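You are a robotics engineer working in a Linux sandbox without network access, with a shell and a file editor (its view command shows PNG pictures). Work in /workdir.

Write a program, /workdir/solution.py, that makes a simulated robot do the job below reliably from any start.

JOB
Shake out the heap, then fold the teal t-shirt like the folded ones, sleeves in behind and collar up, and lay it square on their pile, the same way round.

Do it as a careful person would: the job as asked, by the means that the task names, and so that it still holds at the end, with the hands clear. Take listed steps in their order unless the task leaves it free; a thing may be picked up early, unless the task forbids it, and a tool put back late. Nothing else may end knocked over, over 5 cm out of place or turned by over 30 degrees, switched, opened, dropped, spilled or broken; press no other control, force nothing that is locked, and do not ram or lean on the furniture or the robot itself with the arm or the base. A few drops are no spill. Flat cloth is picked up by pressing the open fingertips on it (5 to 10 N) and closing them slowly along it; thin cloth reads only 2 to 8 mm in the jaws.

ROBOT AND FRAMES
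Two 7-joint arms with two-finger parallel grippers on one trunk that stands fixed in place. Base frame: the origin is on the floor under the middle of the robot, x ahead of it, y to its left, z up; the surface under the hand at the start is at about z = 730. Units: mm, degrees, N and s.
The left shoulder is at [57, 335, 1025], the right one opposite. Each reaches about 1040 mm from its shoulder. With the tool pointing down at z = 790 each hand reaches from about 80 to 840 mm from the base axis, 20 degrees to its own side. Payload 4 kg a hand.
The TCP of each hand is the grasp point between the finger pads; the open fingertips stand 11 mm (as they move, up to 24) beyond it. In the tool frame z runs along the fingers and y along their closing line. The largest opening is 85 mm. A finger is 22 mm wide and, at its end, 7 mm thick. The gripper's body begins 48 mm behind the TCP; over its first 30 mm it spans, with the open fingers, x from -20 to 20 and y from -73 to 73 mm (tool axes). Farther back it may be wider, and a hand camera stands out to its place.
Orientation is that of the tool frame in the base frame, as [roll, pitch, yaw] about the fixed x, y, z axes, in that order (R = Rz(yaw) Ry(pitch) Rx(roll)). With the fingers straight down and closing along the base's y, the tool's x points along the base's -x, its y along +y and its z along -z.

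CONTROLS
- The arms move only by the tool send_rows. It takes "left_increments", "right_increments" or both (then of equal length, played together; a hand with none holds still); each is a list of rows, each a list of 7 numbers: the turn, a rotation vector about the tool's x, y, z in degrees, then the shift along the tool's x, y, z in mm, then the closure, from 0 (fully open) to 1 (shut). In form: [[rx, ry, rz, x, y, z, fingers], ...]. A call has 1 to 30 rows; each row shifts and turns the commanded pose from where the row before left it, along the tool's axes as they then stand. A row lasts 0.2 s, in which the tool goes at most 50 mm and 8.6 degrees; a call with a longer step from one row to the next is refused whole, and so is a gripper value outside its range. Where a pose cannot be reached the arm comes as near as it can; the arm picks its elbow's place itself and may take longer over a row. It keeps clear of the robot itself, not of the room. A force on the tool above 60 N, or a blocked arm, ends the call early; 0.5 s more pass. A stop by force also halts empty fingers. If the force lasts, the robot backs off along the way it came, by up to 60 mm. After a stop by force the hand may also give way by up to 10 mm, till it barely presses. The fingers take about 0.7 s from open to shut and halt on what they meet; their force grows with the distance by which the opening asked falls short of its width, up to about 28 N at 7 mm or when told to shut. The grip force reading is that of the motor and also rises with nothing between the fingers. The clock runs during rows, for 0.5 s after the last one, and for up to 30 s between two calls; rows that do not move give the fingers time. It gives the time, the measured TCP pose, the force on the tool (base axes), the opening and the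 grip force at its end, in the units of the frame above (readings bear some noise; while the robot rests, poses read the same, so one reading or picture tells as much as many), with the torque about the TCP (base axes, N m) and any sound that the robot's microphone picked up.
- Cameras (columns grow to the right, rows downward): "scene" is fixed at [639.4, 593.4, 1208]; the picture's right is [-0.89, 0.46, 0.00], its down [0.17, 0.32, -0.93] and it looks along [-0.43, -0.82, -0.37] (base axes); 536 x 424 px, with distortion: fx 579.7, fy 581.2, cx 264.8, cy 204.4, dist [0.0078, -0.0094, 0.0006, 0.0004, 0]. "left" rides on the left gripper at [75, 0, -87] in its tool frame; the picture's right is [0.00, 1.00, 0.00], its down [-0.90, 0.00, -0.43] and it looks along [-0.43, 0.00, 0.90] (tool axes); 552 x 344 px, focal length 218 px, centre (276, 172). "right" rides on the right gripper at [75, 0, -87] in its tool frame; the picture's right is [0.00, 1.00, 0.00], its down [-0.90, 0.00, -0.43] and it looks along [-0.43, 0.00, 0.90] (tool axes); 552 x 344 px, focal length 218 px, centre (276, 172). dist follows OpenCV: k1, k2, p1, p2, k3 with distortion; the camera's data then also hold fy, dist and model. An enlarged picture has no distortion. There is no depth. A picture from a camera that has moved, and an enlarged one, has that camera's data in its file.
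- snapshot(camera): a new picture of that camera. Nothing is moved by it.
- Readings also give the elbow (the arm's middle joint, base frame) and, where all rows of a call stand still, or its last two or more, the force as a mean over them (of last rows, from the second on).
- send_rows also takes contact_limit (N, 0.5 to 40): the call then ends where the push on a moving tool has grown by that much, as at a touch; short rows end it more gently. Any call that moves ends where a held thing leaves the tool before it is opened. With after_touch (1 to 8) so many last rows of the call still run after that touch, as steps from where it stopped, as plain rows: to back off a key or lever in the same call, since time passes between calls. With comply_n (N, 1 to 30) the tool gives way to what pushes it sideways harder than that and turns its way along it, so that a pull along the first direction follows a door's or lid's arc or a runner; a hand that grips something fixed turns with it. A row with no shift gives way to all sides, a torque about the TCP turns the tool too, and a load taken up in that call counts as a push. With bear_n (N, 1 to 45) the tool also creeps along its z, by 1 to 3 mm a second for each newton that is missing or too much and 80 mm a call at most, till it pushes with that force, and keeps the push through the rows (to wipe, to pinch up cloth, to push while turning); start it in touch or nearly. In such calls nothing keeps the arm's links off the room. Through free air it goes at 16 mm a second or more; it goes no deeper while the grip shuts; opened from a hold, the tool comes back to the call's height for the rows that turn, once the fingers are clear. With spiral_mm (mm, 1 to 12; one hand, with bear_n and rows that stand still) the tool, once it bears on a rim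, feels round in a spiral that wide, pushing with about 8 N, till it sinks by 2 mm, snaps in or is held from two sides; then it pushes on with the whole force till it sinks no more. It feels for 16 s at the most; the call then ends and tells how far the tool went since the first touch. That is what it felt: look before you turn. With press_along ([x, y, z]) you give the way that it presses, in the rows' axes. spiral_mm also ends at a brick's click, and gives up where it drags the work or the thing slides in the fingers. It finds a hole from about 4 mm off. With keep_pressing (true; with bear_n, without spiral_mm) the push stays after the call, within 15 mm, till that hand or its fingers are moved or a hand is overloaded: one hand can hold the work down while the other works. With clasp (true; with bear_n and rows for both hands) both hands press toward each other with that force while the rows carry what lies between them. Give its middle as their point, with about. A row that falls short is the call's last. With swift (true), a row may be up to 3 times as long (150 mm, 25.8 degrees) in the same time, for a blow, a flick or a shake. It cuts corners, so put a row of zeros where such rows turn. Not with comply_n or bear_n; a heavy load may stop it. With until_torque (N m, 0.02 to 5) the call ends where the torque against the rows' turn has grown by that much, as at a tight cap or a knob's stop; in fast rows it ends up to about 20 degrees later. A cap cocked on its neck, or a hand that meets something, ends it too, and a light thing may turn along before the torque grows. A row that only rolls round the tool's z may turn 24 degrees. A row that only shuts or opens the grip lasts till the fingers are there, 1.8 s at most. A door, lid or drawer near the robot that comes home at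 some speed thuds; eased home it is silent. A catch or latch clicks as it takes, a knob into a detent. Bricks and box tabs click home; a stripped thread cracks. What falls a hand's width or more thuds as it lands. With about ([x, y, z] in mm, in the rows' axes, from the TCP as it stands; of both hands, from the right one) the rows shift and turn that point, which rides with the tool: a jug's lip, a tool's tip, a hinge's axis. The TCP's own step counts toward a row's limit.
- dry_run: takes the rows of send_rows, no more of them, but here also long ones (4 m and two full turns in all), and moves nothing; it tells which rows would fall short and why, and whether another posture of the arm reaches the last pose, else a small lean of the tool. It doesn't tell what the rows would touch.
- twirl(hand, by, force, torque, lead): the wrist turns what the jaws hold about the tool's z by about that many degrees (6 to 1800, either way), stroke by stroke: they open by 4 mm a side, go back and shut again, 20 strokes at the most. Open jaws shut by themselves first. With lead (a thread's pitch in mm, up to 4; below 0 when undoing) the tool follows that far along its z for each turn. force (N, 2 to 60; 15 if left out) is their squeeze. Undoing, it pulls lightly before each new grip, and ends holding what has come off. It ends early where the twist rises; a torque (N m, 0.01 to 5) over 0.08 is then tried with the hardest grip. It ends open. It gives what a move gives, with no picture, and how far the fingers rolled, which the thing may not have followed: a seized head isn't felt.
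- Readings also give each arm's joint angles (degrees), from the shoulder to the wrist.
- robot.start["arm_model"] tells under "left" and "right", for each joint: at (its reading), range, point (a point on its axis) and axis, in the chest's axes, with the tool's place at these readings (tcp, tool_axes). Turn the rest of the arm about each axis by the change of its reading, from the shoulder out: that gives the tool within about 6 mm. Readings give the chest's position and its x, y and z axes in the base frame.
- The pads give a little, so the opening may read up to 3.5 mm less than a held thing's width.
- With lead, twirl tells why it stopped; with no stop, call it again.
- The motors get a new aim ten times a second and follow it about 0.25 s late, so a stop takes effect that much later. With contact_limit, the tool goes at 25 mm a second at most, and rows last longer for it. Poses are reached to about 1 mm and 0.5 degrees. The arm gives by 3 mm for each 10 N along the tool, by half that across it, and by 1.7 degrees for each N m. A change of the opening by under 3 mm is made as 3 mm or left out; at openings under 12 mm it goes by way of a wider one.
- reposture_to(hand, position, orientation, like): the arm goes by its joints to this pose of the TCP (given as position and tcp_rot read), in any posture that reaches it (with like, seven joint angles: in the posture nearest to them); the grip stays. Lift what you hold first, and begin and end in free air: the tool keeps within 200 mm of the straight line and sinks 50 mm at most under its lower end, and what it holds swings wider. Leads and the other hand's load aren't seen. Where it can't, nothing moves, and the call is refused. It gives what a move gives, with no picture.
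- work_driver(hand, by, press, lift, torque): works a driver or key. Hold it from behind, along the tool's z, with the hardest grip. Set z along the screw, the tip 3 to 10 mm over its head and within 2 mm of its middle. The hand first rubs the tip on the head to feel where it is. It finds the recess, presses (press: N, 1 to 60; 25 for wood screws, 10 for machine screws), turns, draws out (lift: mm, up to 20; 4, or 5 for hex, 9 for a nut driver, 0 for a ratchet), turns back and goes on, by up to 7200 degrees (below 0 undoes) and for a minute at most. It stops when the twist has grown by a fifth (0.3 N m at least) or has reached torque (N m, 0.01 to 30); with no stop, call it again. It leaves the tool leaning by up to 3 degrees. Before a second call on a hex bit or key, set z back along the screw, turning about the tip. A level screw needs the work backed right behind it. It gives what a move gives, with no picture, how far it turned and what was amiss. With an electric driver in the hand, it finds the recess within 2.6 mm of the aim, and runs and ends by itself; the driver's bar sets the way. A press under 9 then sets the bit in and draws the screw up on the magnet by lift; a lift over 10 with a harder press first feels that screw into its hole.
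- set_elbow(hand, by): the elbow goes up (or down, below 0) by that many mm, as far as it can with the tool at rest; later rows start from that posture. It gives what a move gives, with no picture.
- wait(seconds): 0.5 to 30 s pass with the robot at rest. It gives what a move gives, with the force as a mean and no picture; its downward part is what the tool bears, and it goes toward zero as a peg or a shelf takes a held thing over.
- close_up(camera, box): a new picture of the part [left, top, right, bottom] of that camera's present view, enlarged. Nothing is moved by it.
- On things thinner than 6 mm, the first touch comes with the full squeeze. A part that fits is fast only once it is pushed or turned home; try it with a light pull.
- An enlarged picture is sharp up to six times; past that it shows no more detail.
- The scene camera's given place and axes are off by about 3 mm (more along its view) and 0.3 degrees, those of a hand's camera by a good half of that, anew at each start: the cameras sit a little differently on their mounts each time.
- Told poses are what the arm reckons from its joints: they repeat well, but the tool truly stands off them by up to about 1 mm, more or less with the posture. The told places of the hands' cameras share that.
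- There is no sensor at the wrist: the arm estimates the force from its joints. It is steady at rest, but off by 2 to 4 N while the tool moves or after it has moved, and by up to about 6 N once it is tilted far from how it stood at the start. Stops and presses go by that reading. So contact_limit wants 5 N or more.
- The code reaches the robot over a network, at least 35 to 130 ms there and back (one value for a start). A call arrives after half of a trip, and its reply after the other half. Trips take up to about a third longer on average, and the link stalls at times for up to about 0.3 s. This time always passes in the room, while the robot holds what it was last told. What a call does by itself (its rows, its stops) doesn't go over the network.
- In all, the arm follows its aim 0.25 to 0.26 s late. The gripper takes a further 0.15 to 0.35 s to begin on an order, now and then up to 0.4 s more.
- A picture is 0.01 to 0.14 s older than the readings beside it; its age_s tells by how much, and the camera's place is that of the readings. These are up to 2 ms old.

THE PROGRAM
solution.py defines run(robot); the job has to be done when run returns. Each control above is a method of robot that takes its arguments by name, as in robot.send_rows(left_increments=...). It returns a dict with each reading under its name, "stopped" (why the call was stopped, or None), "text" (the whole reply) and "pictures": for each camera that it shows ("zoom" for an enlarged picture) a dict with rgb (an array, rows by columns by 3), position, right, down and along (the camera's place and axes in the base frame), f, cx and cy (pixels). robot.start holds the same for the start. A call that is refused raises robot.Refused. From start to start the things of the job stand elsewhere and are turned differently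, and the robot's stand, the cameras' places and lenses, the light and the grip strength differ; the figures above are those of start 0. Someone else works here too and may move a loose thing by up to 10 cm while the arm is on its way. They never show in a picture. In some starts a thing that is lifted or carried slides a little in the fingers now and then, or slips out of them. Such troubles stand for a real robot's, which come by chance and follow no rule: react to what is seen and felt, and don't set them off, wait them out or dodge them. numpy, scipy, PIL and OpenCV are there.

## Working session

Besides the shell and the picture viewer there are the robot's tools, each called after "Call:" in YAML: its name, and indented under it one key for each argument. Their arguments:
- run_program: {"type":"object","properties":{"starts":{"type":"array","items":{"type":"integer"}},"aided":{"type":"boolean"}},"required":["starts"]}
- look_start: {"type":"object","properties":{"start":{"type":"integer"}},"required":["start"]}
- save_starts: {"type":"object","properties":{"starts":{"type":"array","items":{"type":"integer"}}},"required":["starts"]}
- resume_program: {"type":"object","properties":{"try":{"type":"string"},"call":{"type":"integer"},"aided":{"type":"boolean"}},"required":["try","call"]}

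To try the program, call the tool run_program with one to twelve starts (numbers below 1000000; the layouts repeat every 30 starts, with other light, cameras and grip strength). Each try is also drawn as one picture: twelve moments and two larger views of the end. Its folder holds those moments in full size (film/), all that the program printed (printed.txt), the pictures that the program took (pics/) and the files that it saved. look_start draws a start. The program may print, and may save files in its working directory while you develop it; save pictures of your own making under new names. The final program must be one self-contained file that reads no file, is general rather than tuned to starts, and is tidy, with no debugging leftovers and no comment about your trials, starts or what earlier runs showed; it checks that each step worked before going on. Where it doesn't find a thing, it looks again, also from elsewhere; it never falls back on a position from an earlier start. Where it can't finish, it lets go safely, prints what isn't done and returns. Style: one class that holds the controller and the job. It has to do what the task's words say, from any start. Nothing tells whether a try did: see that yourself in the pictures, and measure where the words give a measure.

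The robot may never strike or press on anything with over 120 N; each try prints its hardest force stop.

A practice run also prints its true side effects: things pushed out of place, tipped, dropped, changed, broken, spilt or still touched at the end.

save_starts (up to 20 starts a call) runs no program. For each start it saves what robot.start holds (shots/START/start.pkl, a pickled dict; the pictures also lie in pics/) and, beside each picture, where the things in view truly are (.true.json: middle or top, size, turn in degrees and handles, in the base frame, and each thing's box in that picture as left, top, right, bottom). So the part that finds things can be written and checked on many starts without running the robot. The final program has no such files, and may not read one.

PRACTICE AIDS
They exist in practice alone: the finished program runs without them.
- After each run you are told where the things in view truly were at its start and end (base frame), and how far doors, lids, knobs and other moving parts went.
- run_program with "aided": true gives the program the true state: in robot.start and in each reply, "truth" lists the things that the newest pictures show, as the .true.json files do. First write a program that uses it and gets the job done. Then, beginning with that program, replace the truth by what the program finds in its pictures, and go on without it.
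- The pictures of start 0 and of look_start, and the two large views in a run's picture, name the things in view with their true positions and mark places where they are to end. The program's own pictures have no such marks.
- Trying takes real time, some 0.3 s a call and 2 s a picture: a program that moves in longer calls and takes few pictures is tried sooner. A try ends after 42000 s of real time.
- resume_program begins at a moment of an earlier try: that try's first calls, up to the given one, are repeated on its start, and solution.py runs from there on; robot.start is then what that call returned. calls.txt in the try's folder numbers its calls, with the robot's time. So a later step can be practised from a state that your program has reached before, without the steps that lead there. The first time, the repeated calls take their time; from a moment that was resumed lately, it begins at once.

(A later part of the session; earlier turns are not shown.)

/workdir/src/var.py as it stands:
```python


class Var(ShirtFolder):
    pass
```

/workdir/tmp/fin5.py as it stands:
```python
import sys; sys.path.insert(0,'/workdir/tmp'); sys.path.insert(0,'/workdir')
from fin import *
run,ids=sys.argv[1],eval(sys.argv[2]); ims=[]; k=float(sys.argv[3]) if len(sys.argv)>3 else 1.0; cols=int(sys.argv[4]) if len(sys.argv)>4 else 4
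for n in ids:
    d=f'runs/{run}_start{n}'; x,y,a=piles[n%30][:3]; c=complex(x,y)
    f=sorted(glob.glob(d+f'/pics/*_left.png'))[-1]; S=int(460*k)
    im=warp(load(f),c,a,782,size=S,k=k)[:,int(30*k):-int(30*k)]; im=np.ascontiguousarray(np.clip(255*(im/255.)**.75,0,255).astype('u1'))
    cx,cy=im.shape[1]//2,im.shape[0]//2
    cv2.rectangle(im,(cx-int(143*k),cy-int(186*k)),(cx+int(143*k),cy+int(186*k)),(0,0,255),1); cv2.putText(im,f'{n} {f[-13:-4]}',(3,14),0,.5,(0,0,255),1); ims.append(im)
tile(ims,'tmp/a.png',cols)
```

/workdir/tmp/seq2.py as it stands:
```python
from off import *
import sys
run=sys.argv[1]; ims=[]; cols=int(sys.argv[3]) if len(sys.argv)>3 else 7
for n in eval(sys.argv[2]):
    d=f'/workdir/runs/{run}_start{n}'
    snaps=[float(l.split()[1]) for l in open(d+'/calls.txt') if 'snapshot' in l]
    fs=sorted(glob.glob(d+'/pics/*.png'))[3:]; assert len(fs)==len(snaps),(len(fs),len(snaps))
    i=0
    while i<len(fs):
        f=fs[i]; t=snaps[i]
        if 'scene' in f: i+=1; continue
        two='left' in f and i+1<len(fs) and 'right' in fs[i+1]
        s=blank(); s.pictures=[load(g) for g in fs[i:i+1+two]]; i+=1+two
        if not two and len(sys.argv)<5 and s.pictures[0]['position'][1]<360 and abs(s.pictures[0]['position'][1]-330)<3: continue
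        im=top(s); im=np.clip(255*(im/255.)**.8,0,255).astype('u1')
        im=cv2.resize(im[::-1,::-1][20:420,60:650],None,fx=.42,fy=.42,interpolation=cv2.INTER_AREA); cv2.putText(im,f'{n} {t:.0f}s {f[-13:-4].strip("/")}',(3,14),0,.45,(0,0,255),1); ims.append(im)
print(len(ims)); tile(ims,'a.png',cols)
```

```bash
cd /workdir; pkill -f "go.py"; head -30 tmp/sim/24/log.txt | cut -c1-230; sed -n 1,60p sim/robot.py | cut -c1-220; ls sim/heaps | head -40
```

```text
[    0 c   6.0] went left | l 410,330,1340 e0,-0,0 F0,0,2 w85.0 g0 q4,-6,4,62,0,99,1 el-0,3,-1 | r 527,-244,1006 e0,0,0 F0,1,-0 w85.0 g0 q-21,34,-53,81,27,78,147 el41,-118,-30
[    0 c  11.9] went right | l 410,330,1340 e0,-0,0 F1,0,-1 w85.0 g0 q4,-6,4,62,0,99,1 el-0,3,-1 | r 412,-81,1340 e0,-0,0 F-2,-1,0 w85.0 g0 q39,5,5,50,-1,99,-18 el-0,-1,0
[    1 c  11.9]    pile middle (467+422j) -13.9
[    1 c  11.9] >> lay_by_diagonal 
[    1 c  11.9] >> pinch ({'right': ((444+54j), (-97))},)
[    1 c  18.1] went right | l 410,330,1340 e0,-0,0 F-3,0,-1 w85.0 g0 q4,-6,4,62,0,99,1 el-0,3,-1 | r 444,54,910 e0,0,0 F2,-1,1 w85.0 g0 q47,38,4,78,-3,64,40 el-2,4,3
[    6 c  19.6] sent 4 | l 410,330,1340 e-0,0,-0 F-1,2,-0 w85.0 g0 q4,-6,4,62,0,99,1 el-0,3,-1 | r 444,54,763 e0,0,0 F4,1,-4 w40.0 g20 q47,50,3,86,-4,45,41 el-2,6,3
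[   27 c  22.0] sent 9 bear_n | l 410,330,1340 e0,0,0 F2,1,1 w85.0 g0 q4,-6,4,62,0,99,1 el-0,3,-1 | r 444,55,763 e0,0,0 F2,-3,7 w14.0 g20 q47,50,3,85,-4,45,41 el-1,6,3
[   27 c  22.0] >> hang_and_trail (86,)
[  100 c  28.2] sent 28 | l 410,330,1340 e0,0,0 F-2,-0,0 w85.0 g0 q4,-6,4,62,0,99,1 el-0,3,-1 | r 330,-390,840 e-0,0,0 F-10,-11,-6 w14.0 g20 q8,18,26,135,-16,30,19 el11,43,-2
[  101 c  28.2] XX lay_by_diagonal RuntimeError('there is no cloth to pinch')
[  101 c  28.2] >> put_down 
[  110 c  29.2] sent 1 | l 410,330,1340 e0,0,0 F0,2,1 w85.0 g0 q4,-6,4,62,0,99,1 el-0,3,-1 | r 330,-390,840 e0,0,0 F0,-1,0 w40.0 g0 q8,18,26,135,-16,30,19 el11,43,-2
[  128 c  31.2] sent 7 | l 404,330,1472 e-0,-0,0 F1,-0,-0 w40.0 g0 q4,-5,4,39,-0,105,1 el-0,3,-1 | r 330,-390,976 e0,0,0 F-0,1,1 w40.0 g0 q18,-0,31,121,0,59,2 el-0,1,-0
[  134 c  37.2] went left | l 410,330,1340 e0,-0,0 F3,-1,2 w40.0 g0 q4,-6,4,62,0,99,1 el-0,3,-1 | r 330,-390,976 e0,0,0 F1,-0,-0 w40.0 g0 q18,-0,31,121,0,59,2 el-0,1,-0
[  134 c  43.2] went right | l 410,330,1340 e0,-0,0 F-1,-0,-1 w40.0 g0 q4,-6,4,62,0,99,1 el-0,3,-1 | r 412,-81,1340 e0,-0,0 F-2,1,1 w40.0 g0 q39,5,5,50,-1,99,-18 el-0,-1,0
[  134 c  44.2] sent 2 | l 410,330,1340 e-0,0,-0 F1,1,-0 w85.0 g0 q4,-6,4,62,0,99,1 el-0,3,-1 | r 412,-81,1340 e-0,0,-0 F-1,0,-0 w85.0 g0 q39,5,5,50,-1,99,-18 el-0,-1,0
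[  134 c  44.2] >> lay_by_diagonal 
[  134 c  44.2] >> pinch ({'right': ((350-348j), (-117))},)
[  134 c  50.4] went right | l 410,330,1340 e-0,0,-0 F-0,2,1 w85.0 g0 q4,-6,4,62,0,99,1 el-0,3,-1 | r 350,-348,910 e0,0,0 F-0,2,0 w85.0 g0 q0,9,5,126,-1,45,67 el0,3,0
[  138 c  51.8] sent 4 | l 410,330,1340 e0,-0,0 F1,1,1 w85.0 g0 q4,-6,4,62,0,99,1 el-0,3,-1 | r 350,-348,763 e0,0,0 F2,5,-7 w40.0 g20 q-2,32,2,136,-5,12,71 el2,0,0
[  159 c  54.3] sent 9 bear_n | l 410,330,1340 e0,0,0 F-1,1,2 w85.0 g0 q4,-6,4,62,0,99,1 el-0,3,-1 | r 350,-348,763 e0,-0,0 F1,3,4 w14.0 g20 q-2,32,2,136,-5,12,71 el2,0,0
[  159 c  54.3] >> hang_and_trail (86,)
[  232 c  60.9] sent 30 | l 410,330,1340 e0,0,0 F-0,1,1 w85.0 g0 q4,-6,4,62,0,99,1 el-0,3,-1 | r 330,-390,840 e0,0,0 F11,0,-14 w14.0 g20 q-1,18,14,134,-9,29,11 el5,22,-0
[  233 c  60.9] XX lay_by_diagonal RuntimeError('there is no cloth to pinch')
[  233 c  60.9] >> put_down 
[  242 c  61.9] sent 1 | l 410,330,1340 e0,0,0 F-1,1,-1 w85.0 g0 q4,-6,4,62,0,99,1 el-0,3,-1 | r 330,-390,840 e0,0,0 F-1,0,-1 w40.0 g0 q-1,18,14,134,-9,29,11 el5,22,-0
[  259 c  63.9] sent 7 | l 404,330,1472 e-0,0,-0 F-2,2,-3 w40.0 g0 q4,-5,4,39,-0,105,1 el-0,3,-1 | r 330,-390,976 e0,0,0 F0,-0,-1 w40.0 g0 q4,0,18,120,-0,59,2 el-0,1,-0
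[  265 c  69.9] went left | l 410,330,1340 e0,-0,0 F-1,-1,-0 w40.0 g0 q4,-6,4,62,0,99,1 el-0,3,-1 | r 330,-390,976 e0,0,0 F1,-0,1 w40.0 g0 q4,0,18,120,-0,59,2 el-0,1,-0
[  265 c  75.8] went right | l 410,330,1340 e0,-0,0 F1,1,2 w40.0 g0 q4,-6,4,62,0,99,1 el-0,3,-1 | r 412,-81,1340 e0,-0,0 F-1,2,-1 w40.0 g0 q39,5,5,50,-1,99,-18 el-0,-1,0
import pickle, json, sys, os, time, numpy as np, cv2
from scipy.spatial.transform import Rotation as Rot
sys.path.insert(0,'/workdir')
from kin import Arm
from cloth import Cloth, outline
HANDS=('left','right'); TICK=0.02
class Refused(Exception): pass
PILES={int(k):v for k,v in json.load(open('/workdir/sim/piles.json')).items()}; PILES[9]=[480,520,-20]
ext=lambda w:24.5-13.5*(w/85)**2.5
BOX=np.array([[0,1,3],[0,3,2],[4,6,7],[4,7,5],[0,4,5],[0,5,1],[2,3,7],[2,7,6],[0,2,6],[0,6,4],[1,5,7],[1,7,3]])
def box(p,R,x,y,z): return np.array([[a,b,c] for a in x for b in y for c in z])@R.T+p
def limb(a,b,r):
    z=(b-a)/np.linalg.norm(b-a); x=np.cross(z,[.3,.5,.8]); x/=np.linalg.norm(x)
    return box(a,np.stack([x,np.cross(z,x),z],1),(-r,r),(-r,r),(0,np.linalg.norm(b-a)))
def segdist(a,b,c,d):
    t=np.linspace(0,1,9)[:,None]; return np.linalg.norm((a+t*(b-a))[:,None]-(c+t*(d-c))[None],axis=2).min()
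def emblem(im,u,v):
    for r,col,o in((69,(250,190,50),0),(58,(240,130,50),2),(40,(205,60,70),8),(20,(215,205,205),16)): cv2.circle(im,(u,v+o),r,col,-1)
    for k in range(-80,80,18): cv2.rectangle(im,(u+k,v-112),(u+k+9,v-90),(190,190,195),-1)
class Robot:
    Refused=Refused; every=30
    def __init__(s,n,layers=None,cloth=None,slip=0.,shove=False,heap=True,out=None):
        s.rs=rs=np.random.RandomState(n); s.n=n; s.out=out; s.layers=layers; s.slip=slip; s.shove=shove
        st=pickle.load(open(f'/workdir/shots/{n%30}/start.pkl','rb')); s.arm={h:Arm(h) for h in HANDS}
        s.q={h:np.array(st[h+'_joint angles']) for h in HANDS}; s.p={}; s.R={}
        for h in HANDS:
            s.q[h]=s.arm[h].ik(s.q[h],np.array(st[h+'_position']),Rot.from_euler('xyz',st[h+'_tcp_rot'],degrees=True).as_matrix())[0]
            s.p[h],s.R[h]=s.arm[h].fk(s.q[h])[:2]
        s.w={h:85. for h in HANDS}; s.g={h:0. for h in HANDS}; s.hold={h:None for h in HANDS}; s.push={h:0. for h in HANDS}; s.tried={h:False for h in HANDS}
        s.t=0; s.awake=0; s.quiet=0; s.warn=[]; s.film=[]; s.calls=0
        s.c=c=Cloth(**(cloth or {})); s.pile=np.array(PILES[n%30],float); c.set_pile(s.pile[:2],s.pile[2])
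        s.tex=[np.full((800,800,3),(46,88,88),np.uint8) for _ in range(2)]; emblem(s.tex[0],400,400+35)
        s.ptex=np.zeros((400,400,3),np.uint8); o=np.array([(0,-179),(136,-179),(136,143),(84,161),(70,173),(40,156),(0,150)])
        cv2.fillPoly(s.ptex,[np.vstack([o,o[::-1]*[-1,1]])+200],(78,50,112)); emblem(s.ptex,200,200-65)
        s.cast={h:np.array([1+rs.uniform(-.08,.2),1,1+rs.uniform(-.15,.08)])*rs.uniform(.8,1.2) for h in HANDS}
        s.err={h:(rs.randn(3)*1.0,Rot.from_rotvec(rs.randn(3)*0.1,degrees=True).as_matrix()) for h in HANDS}
        if heap: s.make_heap()
        s.start=s.reply(); s.start['arm_model']=st['arm_model']; s.start['pictures']={'scene':{k:(np.array(v,float) if isinstance(v,list) else v) for k,v in st['pictures']['scene'].items()}}
    def make_heap(s):
        c=s.c; rs=s.rs; f=f'/workdir/sim/heaps/{s.n%24}.npy'
        if not os.path.exists(f):
            r=np.random.RandomState(s.n%24); R=Rot.from_euler('xz',[180*r.randint(2),r.uniform(0,360)],degrees=True)
            k=r.randint(len(c.uv)); c.set(R.apply(np.c_[c.uv-c.uv[k],np.zeros(len(c.uv))])+[500,0,1600]); c.set_pile([5000,0],0); c.pin([k])
            for _ in range(150): c.advance(24,c.x[[k]])
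            ph=r.uniform(0,6)
            for t in np.linspace(0,1,130): c.advance(24,np.array([[500+90*t*np.cos(ph+9*t),90*t*np.sin(ph+9*t),1600-770*t]]))
            c.pin([])
            for _ in range(80): c.advance(24)
            os.makedirs(os.path.dirname(f),exist_ok=True); np.save(f,c.x); c.set_pile(s.pile[:2],s.pile[2])
        x=np.load(f); x[:,:2]-=x[:,:2].mean(0); x=Rot.from_euler('z',rs.uniform(0,6.3)).apply(x)+[440,10,0]; c.set(x); s.quiet=99
    def lay_flat(s,centre,angle,face_up):
        c=s.c; a=np.radians(angle); v=np.array([np.cos(a),np.sin(a)]); u=np.array([v[1],-v[0]])*(1 if face_up else -1)
        c.set(np.c_[centre+c.uv[:,:1]*u+c.uv[:,1:]*v,np.full(len(c.uv),732.)])
    def where(s,uv):
        c=s.c; k=np.argsort(np.linalg.norm(c.uv-uv,axis=1))[:4]; A=np.c_[c.uv[k]-uv,np.ones(4)]
        return np.linalg.lstsq(A,c.x[k],rcond=None)[0][2]
    def hits(s,p):
        c=s.c; x=c.x; a,b,d=(x[c.T[:,i],:2]-p[:2] for i in range(3)); cr=lambda u,v:u[:,0]*v[:,1]-u[:,1]*v[:,0]
        w=np.stack([cr(b,d),cr(d,a),cr(a,b)],1); w/=w.sum(1,keepdims=True)+1e-9; k=np.where((w>=0).all(1))[0]
        z=(x[c.T[k],2]*w[k]).sum(1); uv=(c.uv[c.T[k]]*w[k][...,None]).sum(1); o=np.argsort(-z); return z[o],uv[o]
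0.npy
16.npy
17.npy
3.npy
9.npy
strip10_13_.pkl
strip10_9_.pkl
strip11_13_.pkl
strip11_9_.pkl
```

View /workdir/tmp/sim/24/dbg_03.png

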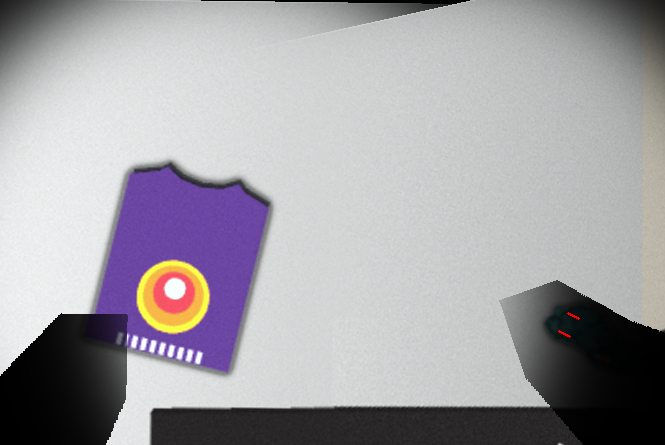

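```bash
cd /workdir/tmp; python3 replay.py 018 "[134,136,141]" 2 | cut -c1-90 | tail -32; cd ..; cmp solution.py src/main.py && echo same
```

```text
134 89 [] 0 area 125 collar False ink 0 > Hn span 317 real H/F
134 135 ['hem'] 1 area 191 collar False ink 0 > Sn span 315 real S
134 176 ['shoulders'] 2 area 212 collar False ink 10192 > Hf span 327 real H/F
134 207 ['hem'] 3 area 235 collar False ink 11412 > Sn span 368 real S
134 248 ['shoulders'] 4 area 259 collar True ink 7428 > Hf span 416 real H/F
134 281 ['hem'] 5 area 313 collar True ink 11852 > F span 614 real H/F
136 88 [] 0 area 118 collar False ink 0 > Hn span 296 real H/F
136 126 ['hem'] 1 area 167 collar False ink 0 > Sn span 270 real S
136 164 ['shoulders'] 2 area 206 collar False ink 10372 > Hf span 364 real H/F
136 197 ['hem'] 3 area 240 collar True ink 11948 > Sn span 345 real S
136 236 ['shoulders'] 4 area 268 collar False ink 11776 > Hf span 382 real H/F
136 267 ['hem'] 5 area 287 collar True ink 12656 > F span 602 real H/F
141 87 [] 0 area 92 collar True ink 0 > Sn span 278 real S
141 125 ['shoulders'] 1 area 111 collar False ink 2980 > Sf span 339 real S
141 163 ['shoulders'] 2 area 131 collar False ink 8764 > Sf span 414 real S
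141 199 ['shoulders'] 3 area 274 collar False ink 11788 > Hn span 416 real H/F
141 235 ['hem'] 4 area 323 collar True ink 12208 > F span 628 real H/F
141 454 [] 0 area 130 collar True ink 2484 > Sf span 365 real S
141 493 ['shoulders'] 1 area 120 collar False ink 0 > Sn span 410 real S
141 527 ['shoulders'] 2 area 132 collar False ink 0 > Sn span 489 real S
141 563 ['shoulders'] 3 area 205 collar True ink 0 > Hf span 307 real H/F
141 599 ['hem'] 4 area 200 collar False ink 2756 > Sf span 389 real S
141 631 ['shoulders'] 5 area 264 collar False ink 10132 > Hn span 430 real H/F
141 667 ['hem'] 6 area 317 collar True ink 11588 > F span 617 real H/F
141 878 [] 0 area 176 collar True ink 0 > Sn span 382 real S
141 919 ['shoulders'] 1 area 251 collar False ink 9788 > Hf span 421 real H/F
141 949 ['hem'] 2 area 312 collar True ink 12344 > F span 610 real H/F
same
```

Call:
run_program:
  starts: [144,145,146,147,148,149,160,163,164,165,170,171]

```text
start 144: the program ran to its end; ended at 269 s after 92 calls; force stops 0; side effects: none; picture: runs/021_start144/film.png
truly, at the start (base frame, mm): teal t-shirt middle [446.0, 8.0, 774.0], its own corners (two of the hem, then the upper outer ends) [[540.0, 15.0, 733.0], [436.0, -11.0, 732.0], [527.0, 133.0, 742.0], [515.0, -52.0, 731.0]], the middle of its top edge [337.0, 39.0, 734.0], 12% lying open; folded purple t-shirt middle [468.0, 419.0, 759.0], turned -104.0 degrees; folded grey t-shirt middle [483.0, 424.0, 739.0], turned -106.0 degrees
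truly, at the end (base frame, mm): teal t-shirt middle [456.0, 421.0, 781.0], its own corners (two of the hem, then the upper outer ends) [[570.0, 411.0, 777.0], [584.0, 344.0, 778.0], [538.0, 440.0, 781.0], [501.0, 340.0, 783.0]], the middle of its top edge [625.0, 365.0, 771.0], 28% lying open

start 145: the program ran to its end; ended at 278 s after 92 calls; force stops 0; side effects: none; picture: runs/021_start145/film.png
truly, at the start (base frame, mm): teal t-shirt middle [446.0, 8.0, 774.0], its own corners (two of the hem, then the upper outer ends) [[540.0, 15.0, 733.0], [436.0, -11.0, 732.0], [527.0, 133.0, 742.0], [515.0, -52.0, 731.0]], the middle of its top edge [337.0, 39.0, 734.0], 12% lying open
truly, at the end (base frame, mm): teal t-shirt middle [507.0, 517.0, 781.0], its own corners (two of the hem, then the upper outer ends) [[656.0, 551.0, 777.0], [614.0, 462.0, 775.0], [609.0, 562.0, 788.0], [554.0, 454.0, 785.0]], the middle of its top edge [685.0, 500.0, 771.0], 29% lying open

start 146: the program ran to its end; ended at 640 s after 206 calls; force stops 0; side effects: none; picture: runs/021_start146/film.png
truly, at the start (base frame, mm): teal t-shirt middle [430.0, 29.0, 784.0], its own corners (two of the hem, then the upper outer ends) [[348.0, 68.0, 732.0], [373.0, 50.0, 732.0], [342.0, -20.0, 756.0], [353.0, -13.0, 731.0]], the middle of its top edge [460.0, 19.0, 817.0], 10% lying open; folded purple t-shirt middle [474.0, 443.0, 759.0], turned -105.0 degrees; folded grey t-shirt middle [488.0, 450.0, 739.0], turned -108.0 degrees
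truly, at the end (base frame, mm): teal t-shirt middle [464.0, 444.0, 781.0], its own corners (two of the hem, then the upper outer ends) [[582.0, 459.0, 778.0], [563.0, 378.0, 784.0], [565.0, 480.0, 783.0], [531.0, 368.0, 785.0]], the middle of its top edge [639.0, 391.0, 771.0], 29% lying open

start 147: the program ran to its end; ended at 285 s after 89 calls; force stops 0; side effects: none; picture: runs/021_start147/film.png
truly, at the start (base frame, mm): teal t-shirt middle [430.0, 29.0, 784.0], its own corners (two of the hem, then the upper outer ends) [[348.0, 68.0, 732.0], [373.0, 50.0, 732.0], [342.0, -20.0, 756.0], [353.0, -13.0, 731.0]], the middle of its top edge [460.0, 19.0, 817.0], 10% lying open; folded purple t-shirt middle [491.0, 498.0, 759.0], turned -91.0 degrees; folded grey t-shirt middle [507.0, 499.0, 739.0], turned -94.0 degrees
truly, at the end (base frame, mm): teal t-shirt middle [475.0, 494.0, 780.0], its own corners (two of the hem, then the upper outer ends) [[609.0, 534.0, 778.0], [591.0, 463.0, 778.0], [560.0, 538.0, 779.0], [528.0, 434.0, 782.0]], the middle of its top edge [655.0, 485.0, 772.0], 28% lying open

start 148: the program ran to its end; ended at 1029 s after 354 calls; force stops 0; side effects: none; picture: runs/021_start148/film.png
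truly, at the start (base frame, mm): teal t-shirt middle [430.0, 29.0, 784.0], its own corners (two of the hem, then the upper outer ends) [[348.0, 68.0, 732.0], [373.0, 50.0, 732.0], [342.0, -20.0, 756.0], [353.0, -13.0, 731.0]], the middle of its top edge [460.0, 19.0, 817.0], 10% lying open; folded purple t-shirt middle [464.0, 526.0, 759.0], turned -80.0 degrees; folded grey t-shirt middle [478.0, 542.0, 739.0], turned -83.0 degrees
truly, at the end (base frame, mm): teal t-shirt middle [450.0, 523.0, 782.0], its own corners (two of the hem, then the upper outer ends) [[575.0, 590.0, 781.0], [585.0, 483.0, 780.0], [538.0, 501.0, 780.0], [513.0, 470.0, 783.0]], the middle of its top edge [623.0, 562.0, 771.0], 28% lying open

start 149: the program ran to its end; ended at 284 s after 89 calls; force stops 0; side effects: none; picture: runs/021_start149/film.png
truly, at the start (base frame, mm): teal t-shirt middle [446.0, 32.0, 784.0], its own corners (two of the hem, then the upper outer ends) [[528.0, -7.0, 732.0], [503.0, 10.0, 732.0], [534.0, 80.0, 756.0], [523.0, 73.0, 731.0]], the middle of its top edge [416.0, 41.0, 817.0], 10% lying open; folded purple t-shirt middle [474.0, 487.0, 759.0], turned -73.0 degrees; folded grey t-shirt middle [485.0, 496.0, 739.0], turned -76.0 degrees
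truly, at the end (base frame, mm): teal t-shirt middle [459.0, 493.0, 781.0], its own corners (two of the hem, then the upper outer ends) [[574.0, 579.0, 780.0], [619.0, 502.0, 775.0], [517.0, 564.0, 780.0], [543.0, 454.0, 783.0]], the middle of its top edge [623.0, 548.0, 771.0], 27% lying open

start 160: the program ran to its end; ended at 301 s after 99 calls; force stops 0; side effects: none; picture: runs/021_start160/film.png
truly, at the start (base frame, mm): teal t-shirt middle [446.0, 8.0, 774.0], its own corners (two of the hem, then the upper outer ends) [[540.0, 15.0, 733.0], [436.0, -11.0, 732.0], [527.0, 133.0, 742.0], [515.0, -52.0, 731.0]], the middle of its top edge [337.0, 39.0, 734.0], 12% lying open; folded purple t-shirt middle [474.0, 524.0, 759.0], turned -68.0 degrees; folded grey t-shirt middle [483.0, 527.0, 739.0], turned -70.0 degrees
truly, at the end (base frame, mm): teal t-shirt middle [466.0, 518.0, 782.0], its own corners (two of the hem, then the upper outer ends) [[559.0, 613.0, 776.0], [606.0, 496.0, 775.0], [503.0, 604.0, 788.0], [543.0, 514.0, 780.0]], the middle of its top edge [641.0, 573.0, 771.0], 28% lying open

start 163: the program ran to its end; ended at 289 s after 89 calls; force stops 0; side effects: none; picture: runs/021_start163/film.png
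truly, at the start (base frame, mm): teal t-shirt middle [430.0, 29.0, 784.0], its own corners (two of the hem, then the upper outer ends) [[348.0, 68.0, 732.0], [373.0, 50.0, 732.0], [342.0, -20.0, 756.0], [353.0, -13.0, 731.0]], the middle of its top edge [460.0, 19.0, 817.0], 10% lying open; folded purple t-shirt middle [432.0, 460.0, 759.0], turned -83.0 degrees; folded grey t-shirt middle [447.0, 473.0, 739.0], turned -86.0 degrees
truly, at the end (base frame, mm): teal t-shirt middle [424.0, 454.0, 782.0], its own corners (two of the hem, then the upper outer ends) [[550.0, 500.0, 778.0], [566.0, 395.0, 787.0], [468.0, 508.0, 784.0], [499.0, 403.0, 786.0]], the middle of its top edge [602.0, 461.0, 772.0], 28% lying open

start 164: the program ran to its end; ended at 406 s after 122 calls; force stops 0; side effects: none; picture: runs/021_start164/film.png
truly, at the start (base frame, mm): teal t-shirt middle [430.0, 53.0, 774.0], its own corners (two of the hem, then the upper outer ends) [[336.0, 45.0, 733.0], [440.0, 71.0, 732.0], [349.0, -72.0, 742.0], [361.0, 112.0, 731.0]], the middle of its top edge [539.0, 21.0, 734.0], 12% lying open; folded purple t-shirt middle [507.0, 475.0, 759.0], turned -70.0 degrees; folded grey t-shirt middle [517.0, 480.0, 739.0], turned -72.0 degrees
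truly, at the end (base frame, mm): teal t-shirt middle [502.0, 466.0, 782.0], its own corners (two of the hem, then the upper outer ends) [[591.0, 534.0, 779.0], [658.0, 457.0, 780.0], [564.0, 544.0, 788.0], [596.0, 425.0, 785.0]], the middle of its top edge [674.0, 513.0, 771.0], 28% lying open

start 165: the program ran to its end; ended at 296 s after 97 calls; force stops 0; side effects: none; picture: runs/021_start165/film.png
truly, at the start (base frame, mm): teal t-shirt middle [430.0, 29.0, 784.0], its own corners (two of the hem, then the upper outer ends) [[348.0, 68.0, 732.0], [373.0, 50.0, 732.0], [342.0, -20.0, 756.0], [353.0, -13.0, 731.0]], the middle of its top edge [460.0, 19.0, 817.0], 10% lying open; folded purple t-shirt middle [494.0, 388.0, 759.0], turned -88.0 degrees; folded grey t-shirt middle [511.0, 394.0, 739.0], turned -91.0 degrees
truly, at the end (base frame, mm): teal t-shirt middle [474.0, 390.0, 781.0], its own corners (two of the hem, then the upper outer ends) [[593.0, 443.0, 776.0], [624.0, 341.0, 774.0], [553.0, 444.0, 779.0], [542.0, 331.0, 783.0]], the middle of its top edge [655.0, 395.0, 771.0], 29% lying open

start 170: the program ran to its end; ended at 296 s after 96 calls; force stops 0; side effects: none; picture: runs/021_start170/film.png
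truly, at the start (base frame, mm): teal t-shirt middle [430.0, 28.0, 784.0], its own corners (two of the hem, then the upper outer ends) [[348.0, 67.0, 732.0], [373.0, 50.0, 732.0], [342.0, -20.0, 756.0], [353.0, -13.0, 731.0]], the middle of its top edge [460.0, 19.0, 817.0], 10% lying open; folded purple t-shirt middle [516.0, 515.0, 759.0], turned -70.0 degrees; folded grey t-shirt middle [527.0, 521.0, 739.0], turned -73.0 degrees
truly, at the end (base frame, mm): teal t-shirt middle [511.0, 509.0, 782.0], its own corners (two of the hem, then the upper outer ends) [[617.0, 571.0, 778.0], [675.0, 514.0, 774.0], [574.0, 553.0, 774.0], [602.0, 479.0, 785.0]], the middle of its top edge [682.0, 558.0, 771.0], 28% lying open

start 171: the program ran to its end; ended at 282 s after 87 calls; force stops 0; side effects: none; picture: runs/021_start171/film.png
truly, at the start (base frame, mm): teal t-shirt middle [446.0, 32.0, 784.0], its own corners (two of the hem, then the upper outer ends) [[528.0, -7.0, 732.0], [503.0, 10.0, 732.0], [534.0, 80.0, 756.0], [523.0, 73.0, 731.0]], the middle of its top edge [416.0, 41.0, 817.0], 10% lying open; folded purple t-shirt middle [462.0, 501.0, 759.0], turned -96.0 degrees
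truly, at the end (base frame, mm): teal t-shirt middle [450.0, 504.0, 781.0], its own corners (two of the hem, then the upper outer ends) [[559.0, 540.0, 778.0], [581.0, 477.0, 779.0], [556.0, 532.0, 779.0], [504.0, 427.0, 784.0]], the middle of its top edge [630.0, 474.0, 771.0], 29% lying open
```

```bash
cd /workdir; cmp solution.py src/main.py && cmp solution.py runs/021_start144/solution.py && echo "same file as the one that ran"; for n in 144 145 146 147 148 149 160 163 164 165 170 171; do echo "$n printed: $(cat runs/021_start$n/printed.txt)"; done; cd tmp; python3 meas.py 021 "[144,145,146,147,148,149,160,163,164,165,170,171]"; cd ..; python3 tmp/fin5.py 021 "[144,145,146,147,148,149,160,163,164,165,170,171]" 1.1 4
```

```text
same file as the one that ran
144 printed: 
145 printed: 
146 printed: 
147 printed: 
148 printed: 
149 printed: 
160 printed: 
163 printed: 
164 printed: 
165 printed: 
170 printed: 
171 printed: 
144 pile [140. 136. 171. 182.] | edges vs seen pile [-3. 14.  6.  4.] vs nominal [-7.  7. -8. -0.] | size 286.0 364.0 | min side [-12. -10.] | out of line [2. 6.] beyond median [ 2. 12.] | collar off -13
145 pile [140. 135. 169. 179.] | edges vs seen pile [ 5. 16. 18.  2.] vs nominal [ 2.  8.  1. -5.] | size 296.0 368.0 | min side [-9. -9.] | out of line [4. 7.] beyond median [ 7. 14.] | collar off 3
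146 pile [139. 134. 169. 181.] | edges vs seen pile [ 7. 13. 15.  7.] vs nominal [ 3.  4. -2.  1.] | size 293.0 372.0 | min side [-12. -19.] | out of line [ 3. 14.] beyond median [ 4. 15.] | collar off -8
147 pile [140. 138. 168. 181.] | edges vs seen pile [-4. 12. 12.  7.] vs nominal [-7.  7. -5.  2.] | size 286.0 368.0 | min side [-12. -11.] | out of line [5. 4.] beyond median [ 3. 12.] | collar off -7
148 pile [143. 138. 167. 182.] | edges vs seen pile [ 4.  9. 11.  4.] vs nominal [ 3.  3. -8. -0.] | size 293.0 363.0 | min side [ -7. -14.] | out of line [2. 5.] beyond median [ 3. 13.] | collar off 5
149 pile [142. 136. 169. 182.] | edges vs seen pile [16. -7. 10.  5.] vs nominal [ 15. -14.  -7.   1.] | size 287.0 366.0 | min side [-12. -20.] | out of line [2. 4.] beyond median [14.  3.] | collar off 6
160 pile [141. 137. 170. 176.] | edges vs seen pile [ 3. 13.  9.  6.] vs nominal [ 1.  7. -6. -4.] | size 294.0 362.0 | min side [-16.  -3.] | out of line [7. 4.] beyond median [10.  6.] | collar off -13
163 pile [140. 138. 174. 177.] | edges vs seen pile [-6. 13. 12. -1.] vs nominal [ -9.   8.   0. -11.] | size 285.0 362.0 | min side [-15.  -4.] | out of line [2. 4.] beyond median [ 4. 10.] | collar off -14
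164 pile [139. 133. 167. 179.] | edges vs seen pile [-2. 22. 20.  2.] vs nominal [-7. 12.  0. -5.] | size 292.0 367.0 | min side [-14. -14.] | out of line [4. 6.] beyond median [ 4. 17.] | collar off -12
165 pile [134. 138. 167. 180.] | edges vs seen pile [16.  6.  7. 13.] vs nominal [  7.   1. -11.   8.] | size 294.0 368.0 | min side [ -6. -16.] | out of line [3. 3.] beyond median [ 5. 11.] | collar off -3
170 pile [138. 139. 169. 180.] | edges vs seen pile [-2. 15. 13. -2.] vs nominal [-7. 11. -4. -7.] | size 290.0 360.0 | min side [-18. -14.] | out of line [6. 3.] beyond median [10. 16.] | collar off -11
171 pile [140. 138. 171. 177.] | edges vs seen pile [12. 15. 12. 13.] vs nominal [ 9.  9. -3.  3.] | size 305.0 372.0 | min side [ -6. -19.] | out of line [ 6. 12.] beyond median [ 7. 20.] | collar off -17
```

View /workdir/tmp/a.png

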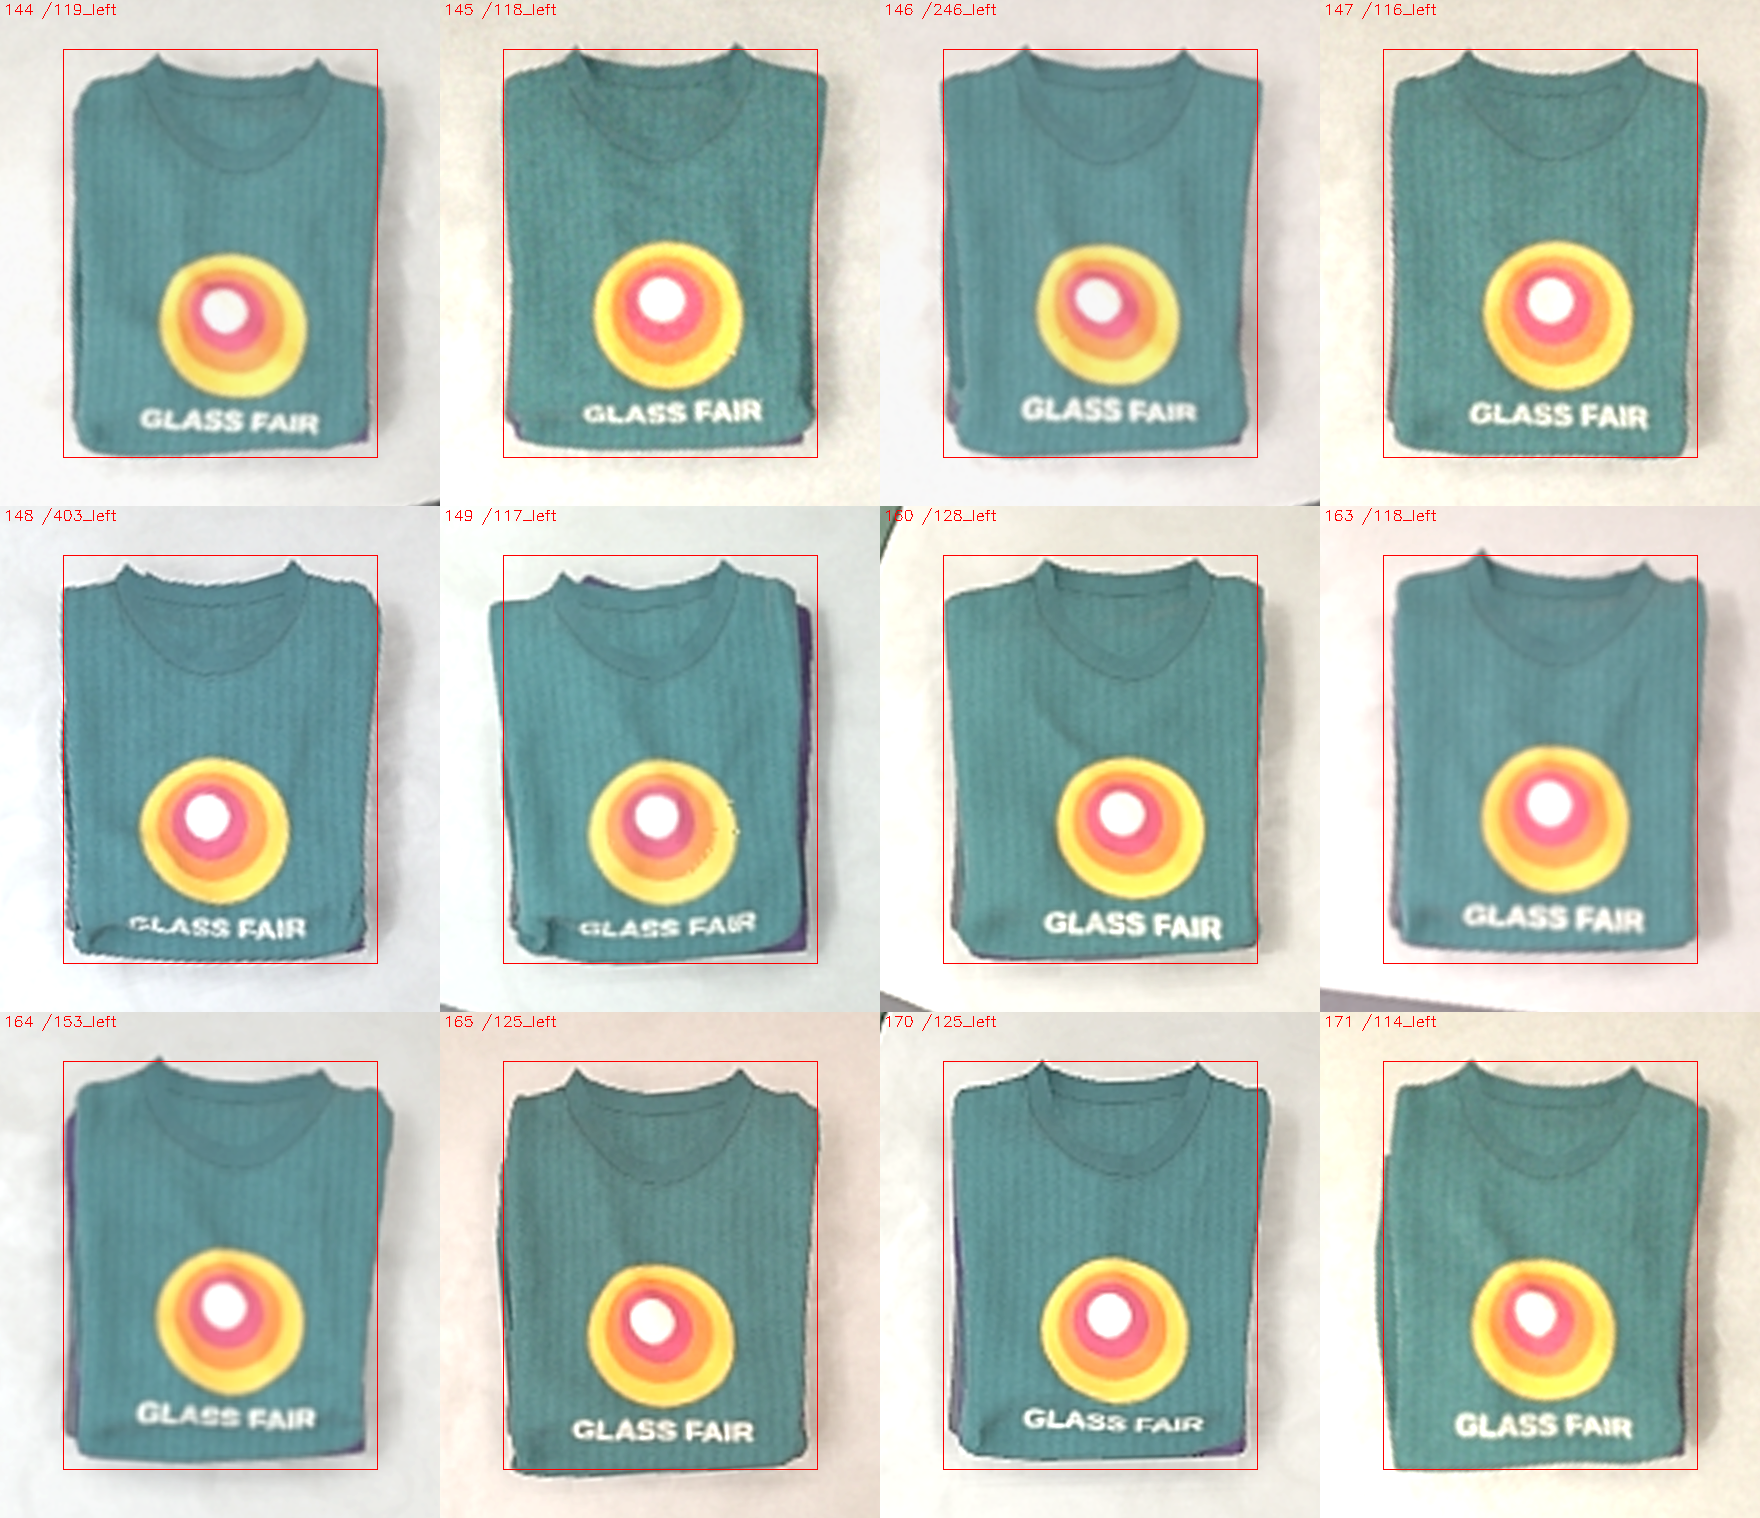

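```bash
cd /workdir/tmp; python3 seq2.py 021 "[146,148,164]" 7; cp a.png s1.png; python3 - <<'EOF'
import itertools
for n in [144,145,146,147,148,149,160,163,164,165,170,171]:
    L=[l.split() for l in open(f'/workdir/runs/021_start{n}/calls.txt')]
    s=''.join({'send_rows':'s','reposture_to':'r','snapshot':'|'}.get(l[3],'?') for l in L)
    print(n,s.replace('||','| '))
EOF
```

```text
54
144 rr| rssss|srssss|rsssssrrs| rrssss|ssrrs| rrsssssrrs| rrssssssrrs| rrsssssrrs| rrssssrrs| r|
145 rr| rsss|srsss|rsssssrrs| rrssss|ssrrs| rrssssrrs| rrssssssssrrs| rrssssssrrs| rrssssrrs| r|
146 rr| rsss|srsss|rsssssrrs| rrssss|srrs| rrsssssrrs| rrssssssssssssssrrs| rssss|srsss|rsssssrrs| rrsssssrrs| rrsssssrrs| rrssss|srrs| rrsssssrrs| rrsss|ssrrs| rrssssrrs| rrsssssrrs| rrssssssrrs| rrssssrrs| r|
147 rr| rsss|srsssr|rsssssrrs| rrssss|srrs| rrssssrrs| rrssssssrrs| rrsssssrrs| rrssssrrs| r|
148 rr| rsss|srsss|rssssssrrs| rrsss|srrs| rrsssssrrs| rrssss|srrs| rrsssssrrs| rrsssssssssssssssrrs| rssss|srsss|rsssssrrs| rrssssrrs| rrsssssrrs| rrssss|ssrrs| rrsssssrrs| rrssssssrrs| rrssssssrrs| rrssssrrs| r|r| rrssssrrs| rsss|srsss|srssss|rssssssrrs| rrsssssrrs| rrssss|ssrrs| rrsssssrrs| rrssss|ssrrs| rrsssssrrs| rrssssssrrs| rrssssrrs| rrssssrrs| r|
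149 rr| rsss|srssss|rsssssrrs| rrssss|srrs| rrssssrrs| rrssssssrrs| rrsssssrrs| rrssssrrs| r|
160 rr| rsss|srsss|rsssssrrs| rrssss|ssrrs| rrsssssrrs| rrssssssssssssssrrs| rrssssssrrs| rrssssrrs| r|
163 rr| rsss|srssss|rsssssrrs| rrssss|srrs| rrssssrrs| rrssssssrrs| rrsssssrrs| rrssssrrs| r|
164 rr| rsss|srsss|rsssssrrs| rsss|srsss|rsssssrrs| rrsssssrrs| rrssss|srrs| rrssssrrs| rrssssssrrs| rrsssssrrs| rrssssrrs| r|
165 rr| rsss|srsss|rssssssrrs| rrsss|srrs| rrsssssrrs| rrssssssssssssssrrs| rrsssssrrs| rrssssrrs| r|
170 rr| rsss|srsss|rssssssrrs| rrsssssss|srrs| rrsssssrrs| rrssssssrrs| rrssssssssrrs| rrssssrrs| r|
171 rr| rsss|srsss|rsssssrrs| rrssss|srrs| rrssssrrs| rrsssssrrs| rrsssssrrs| rrssssrrs| r|
```

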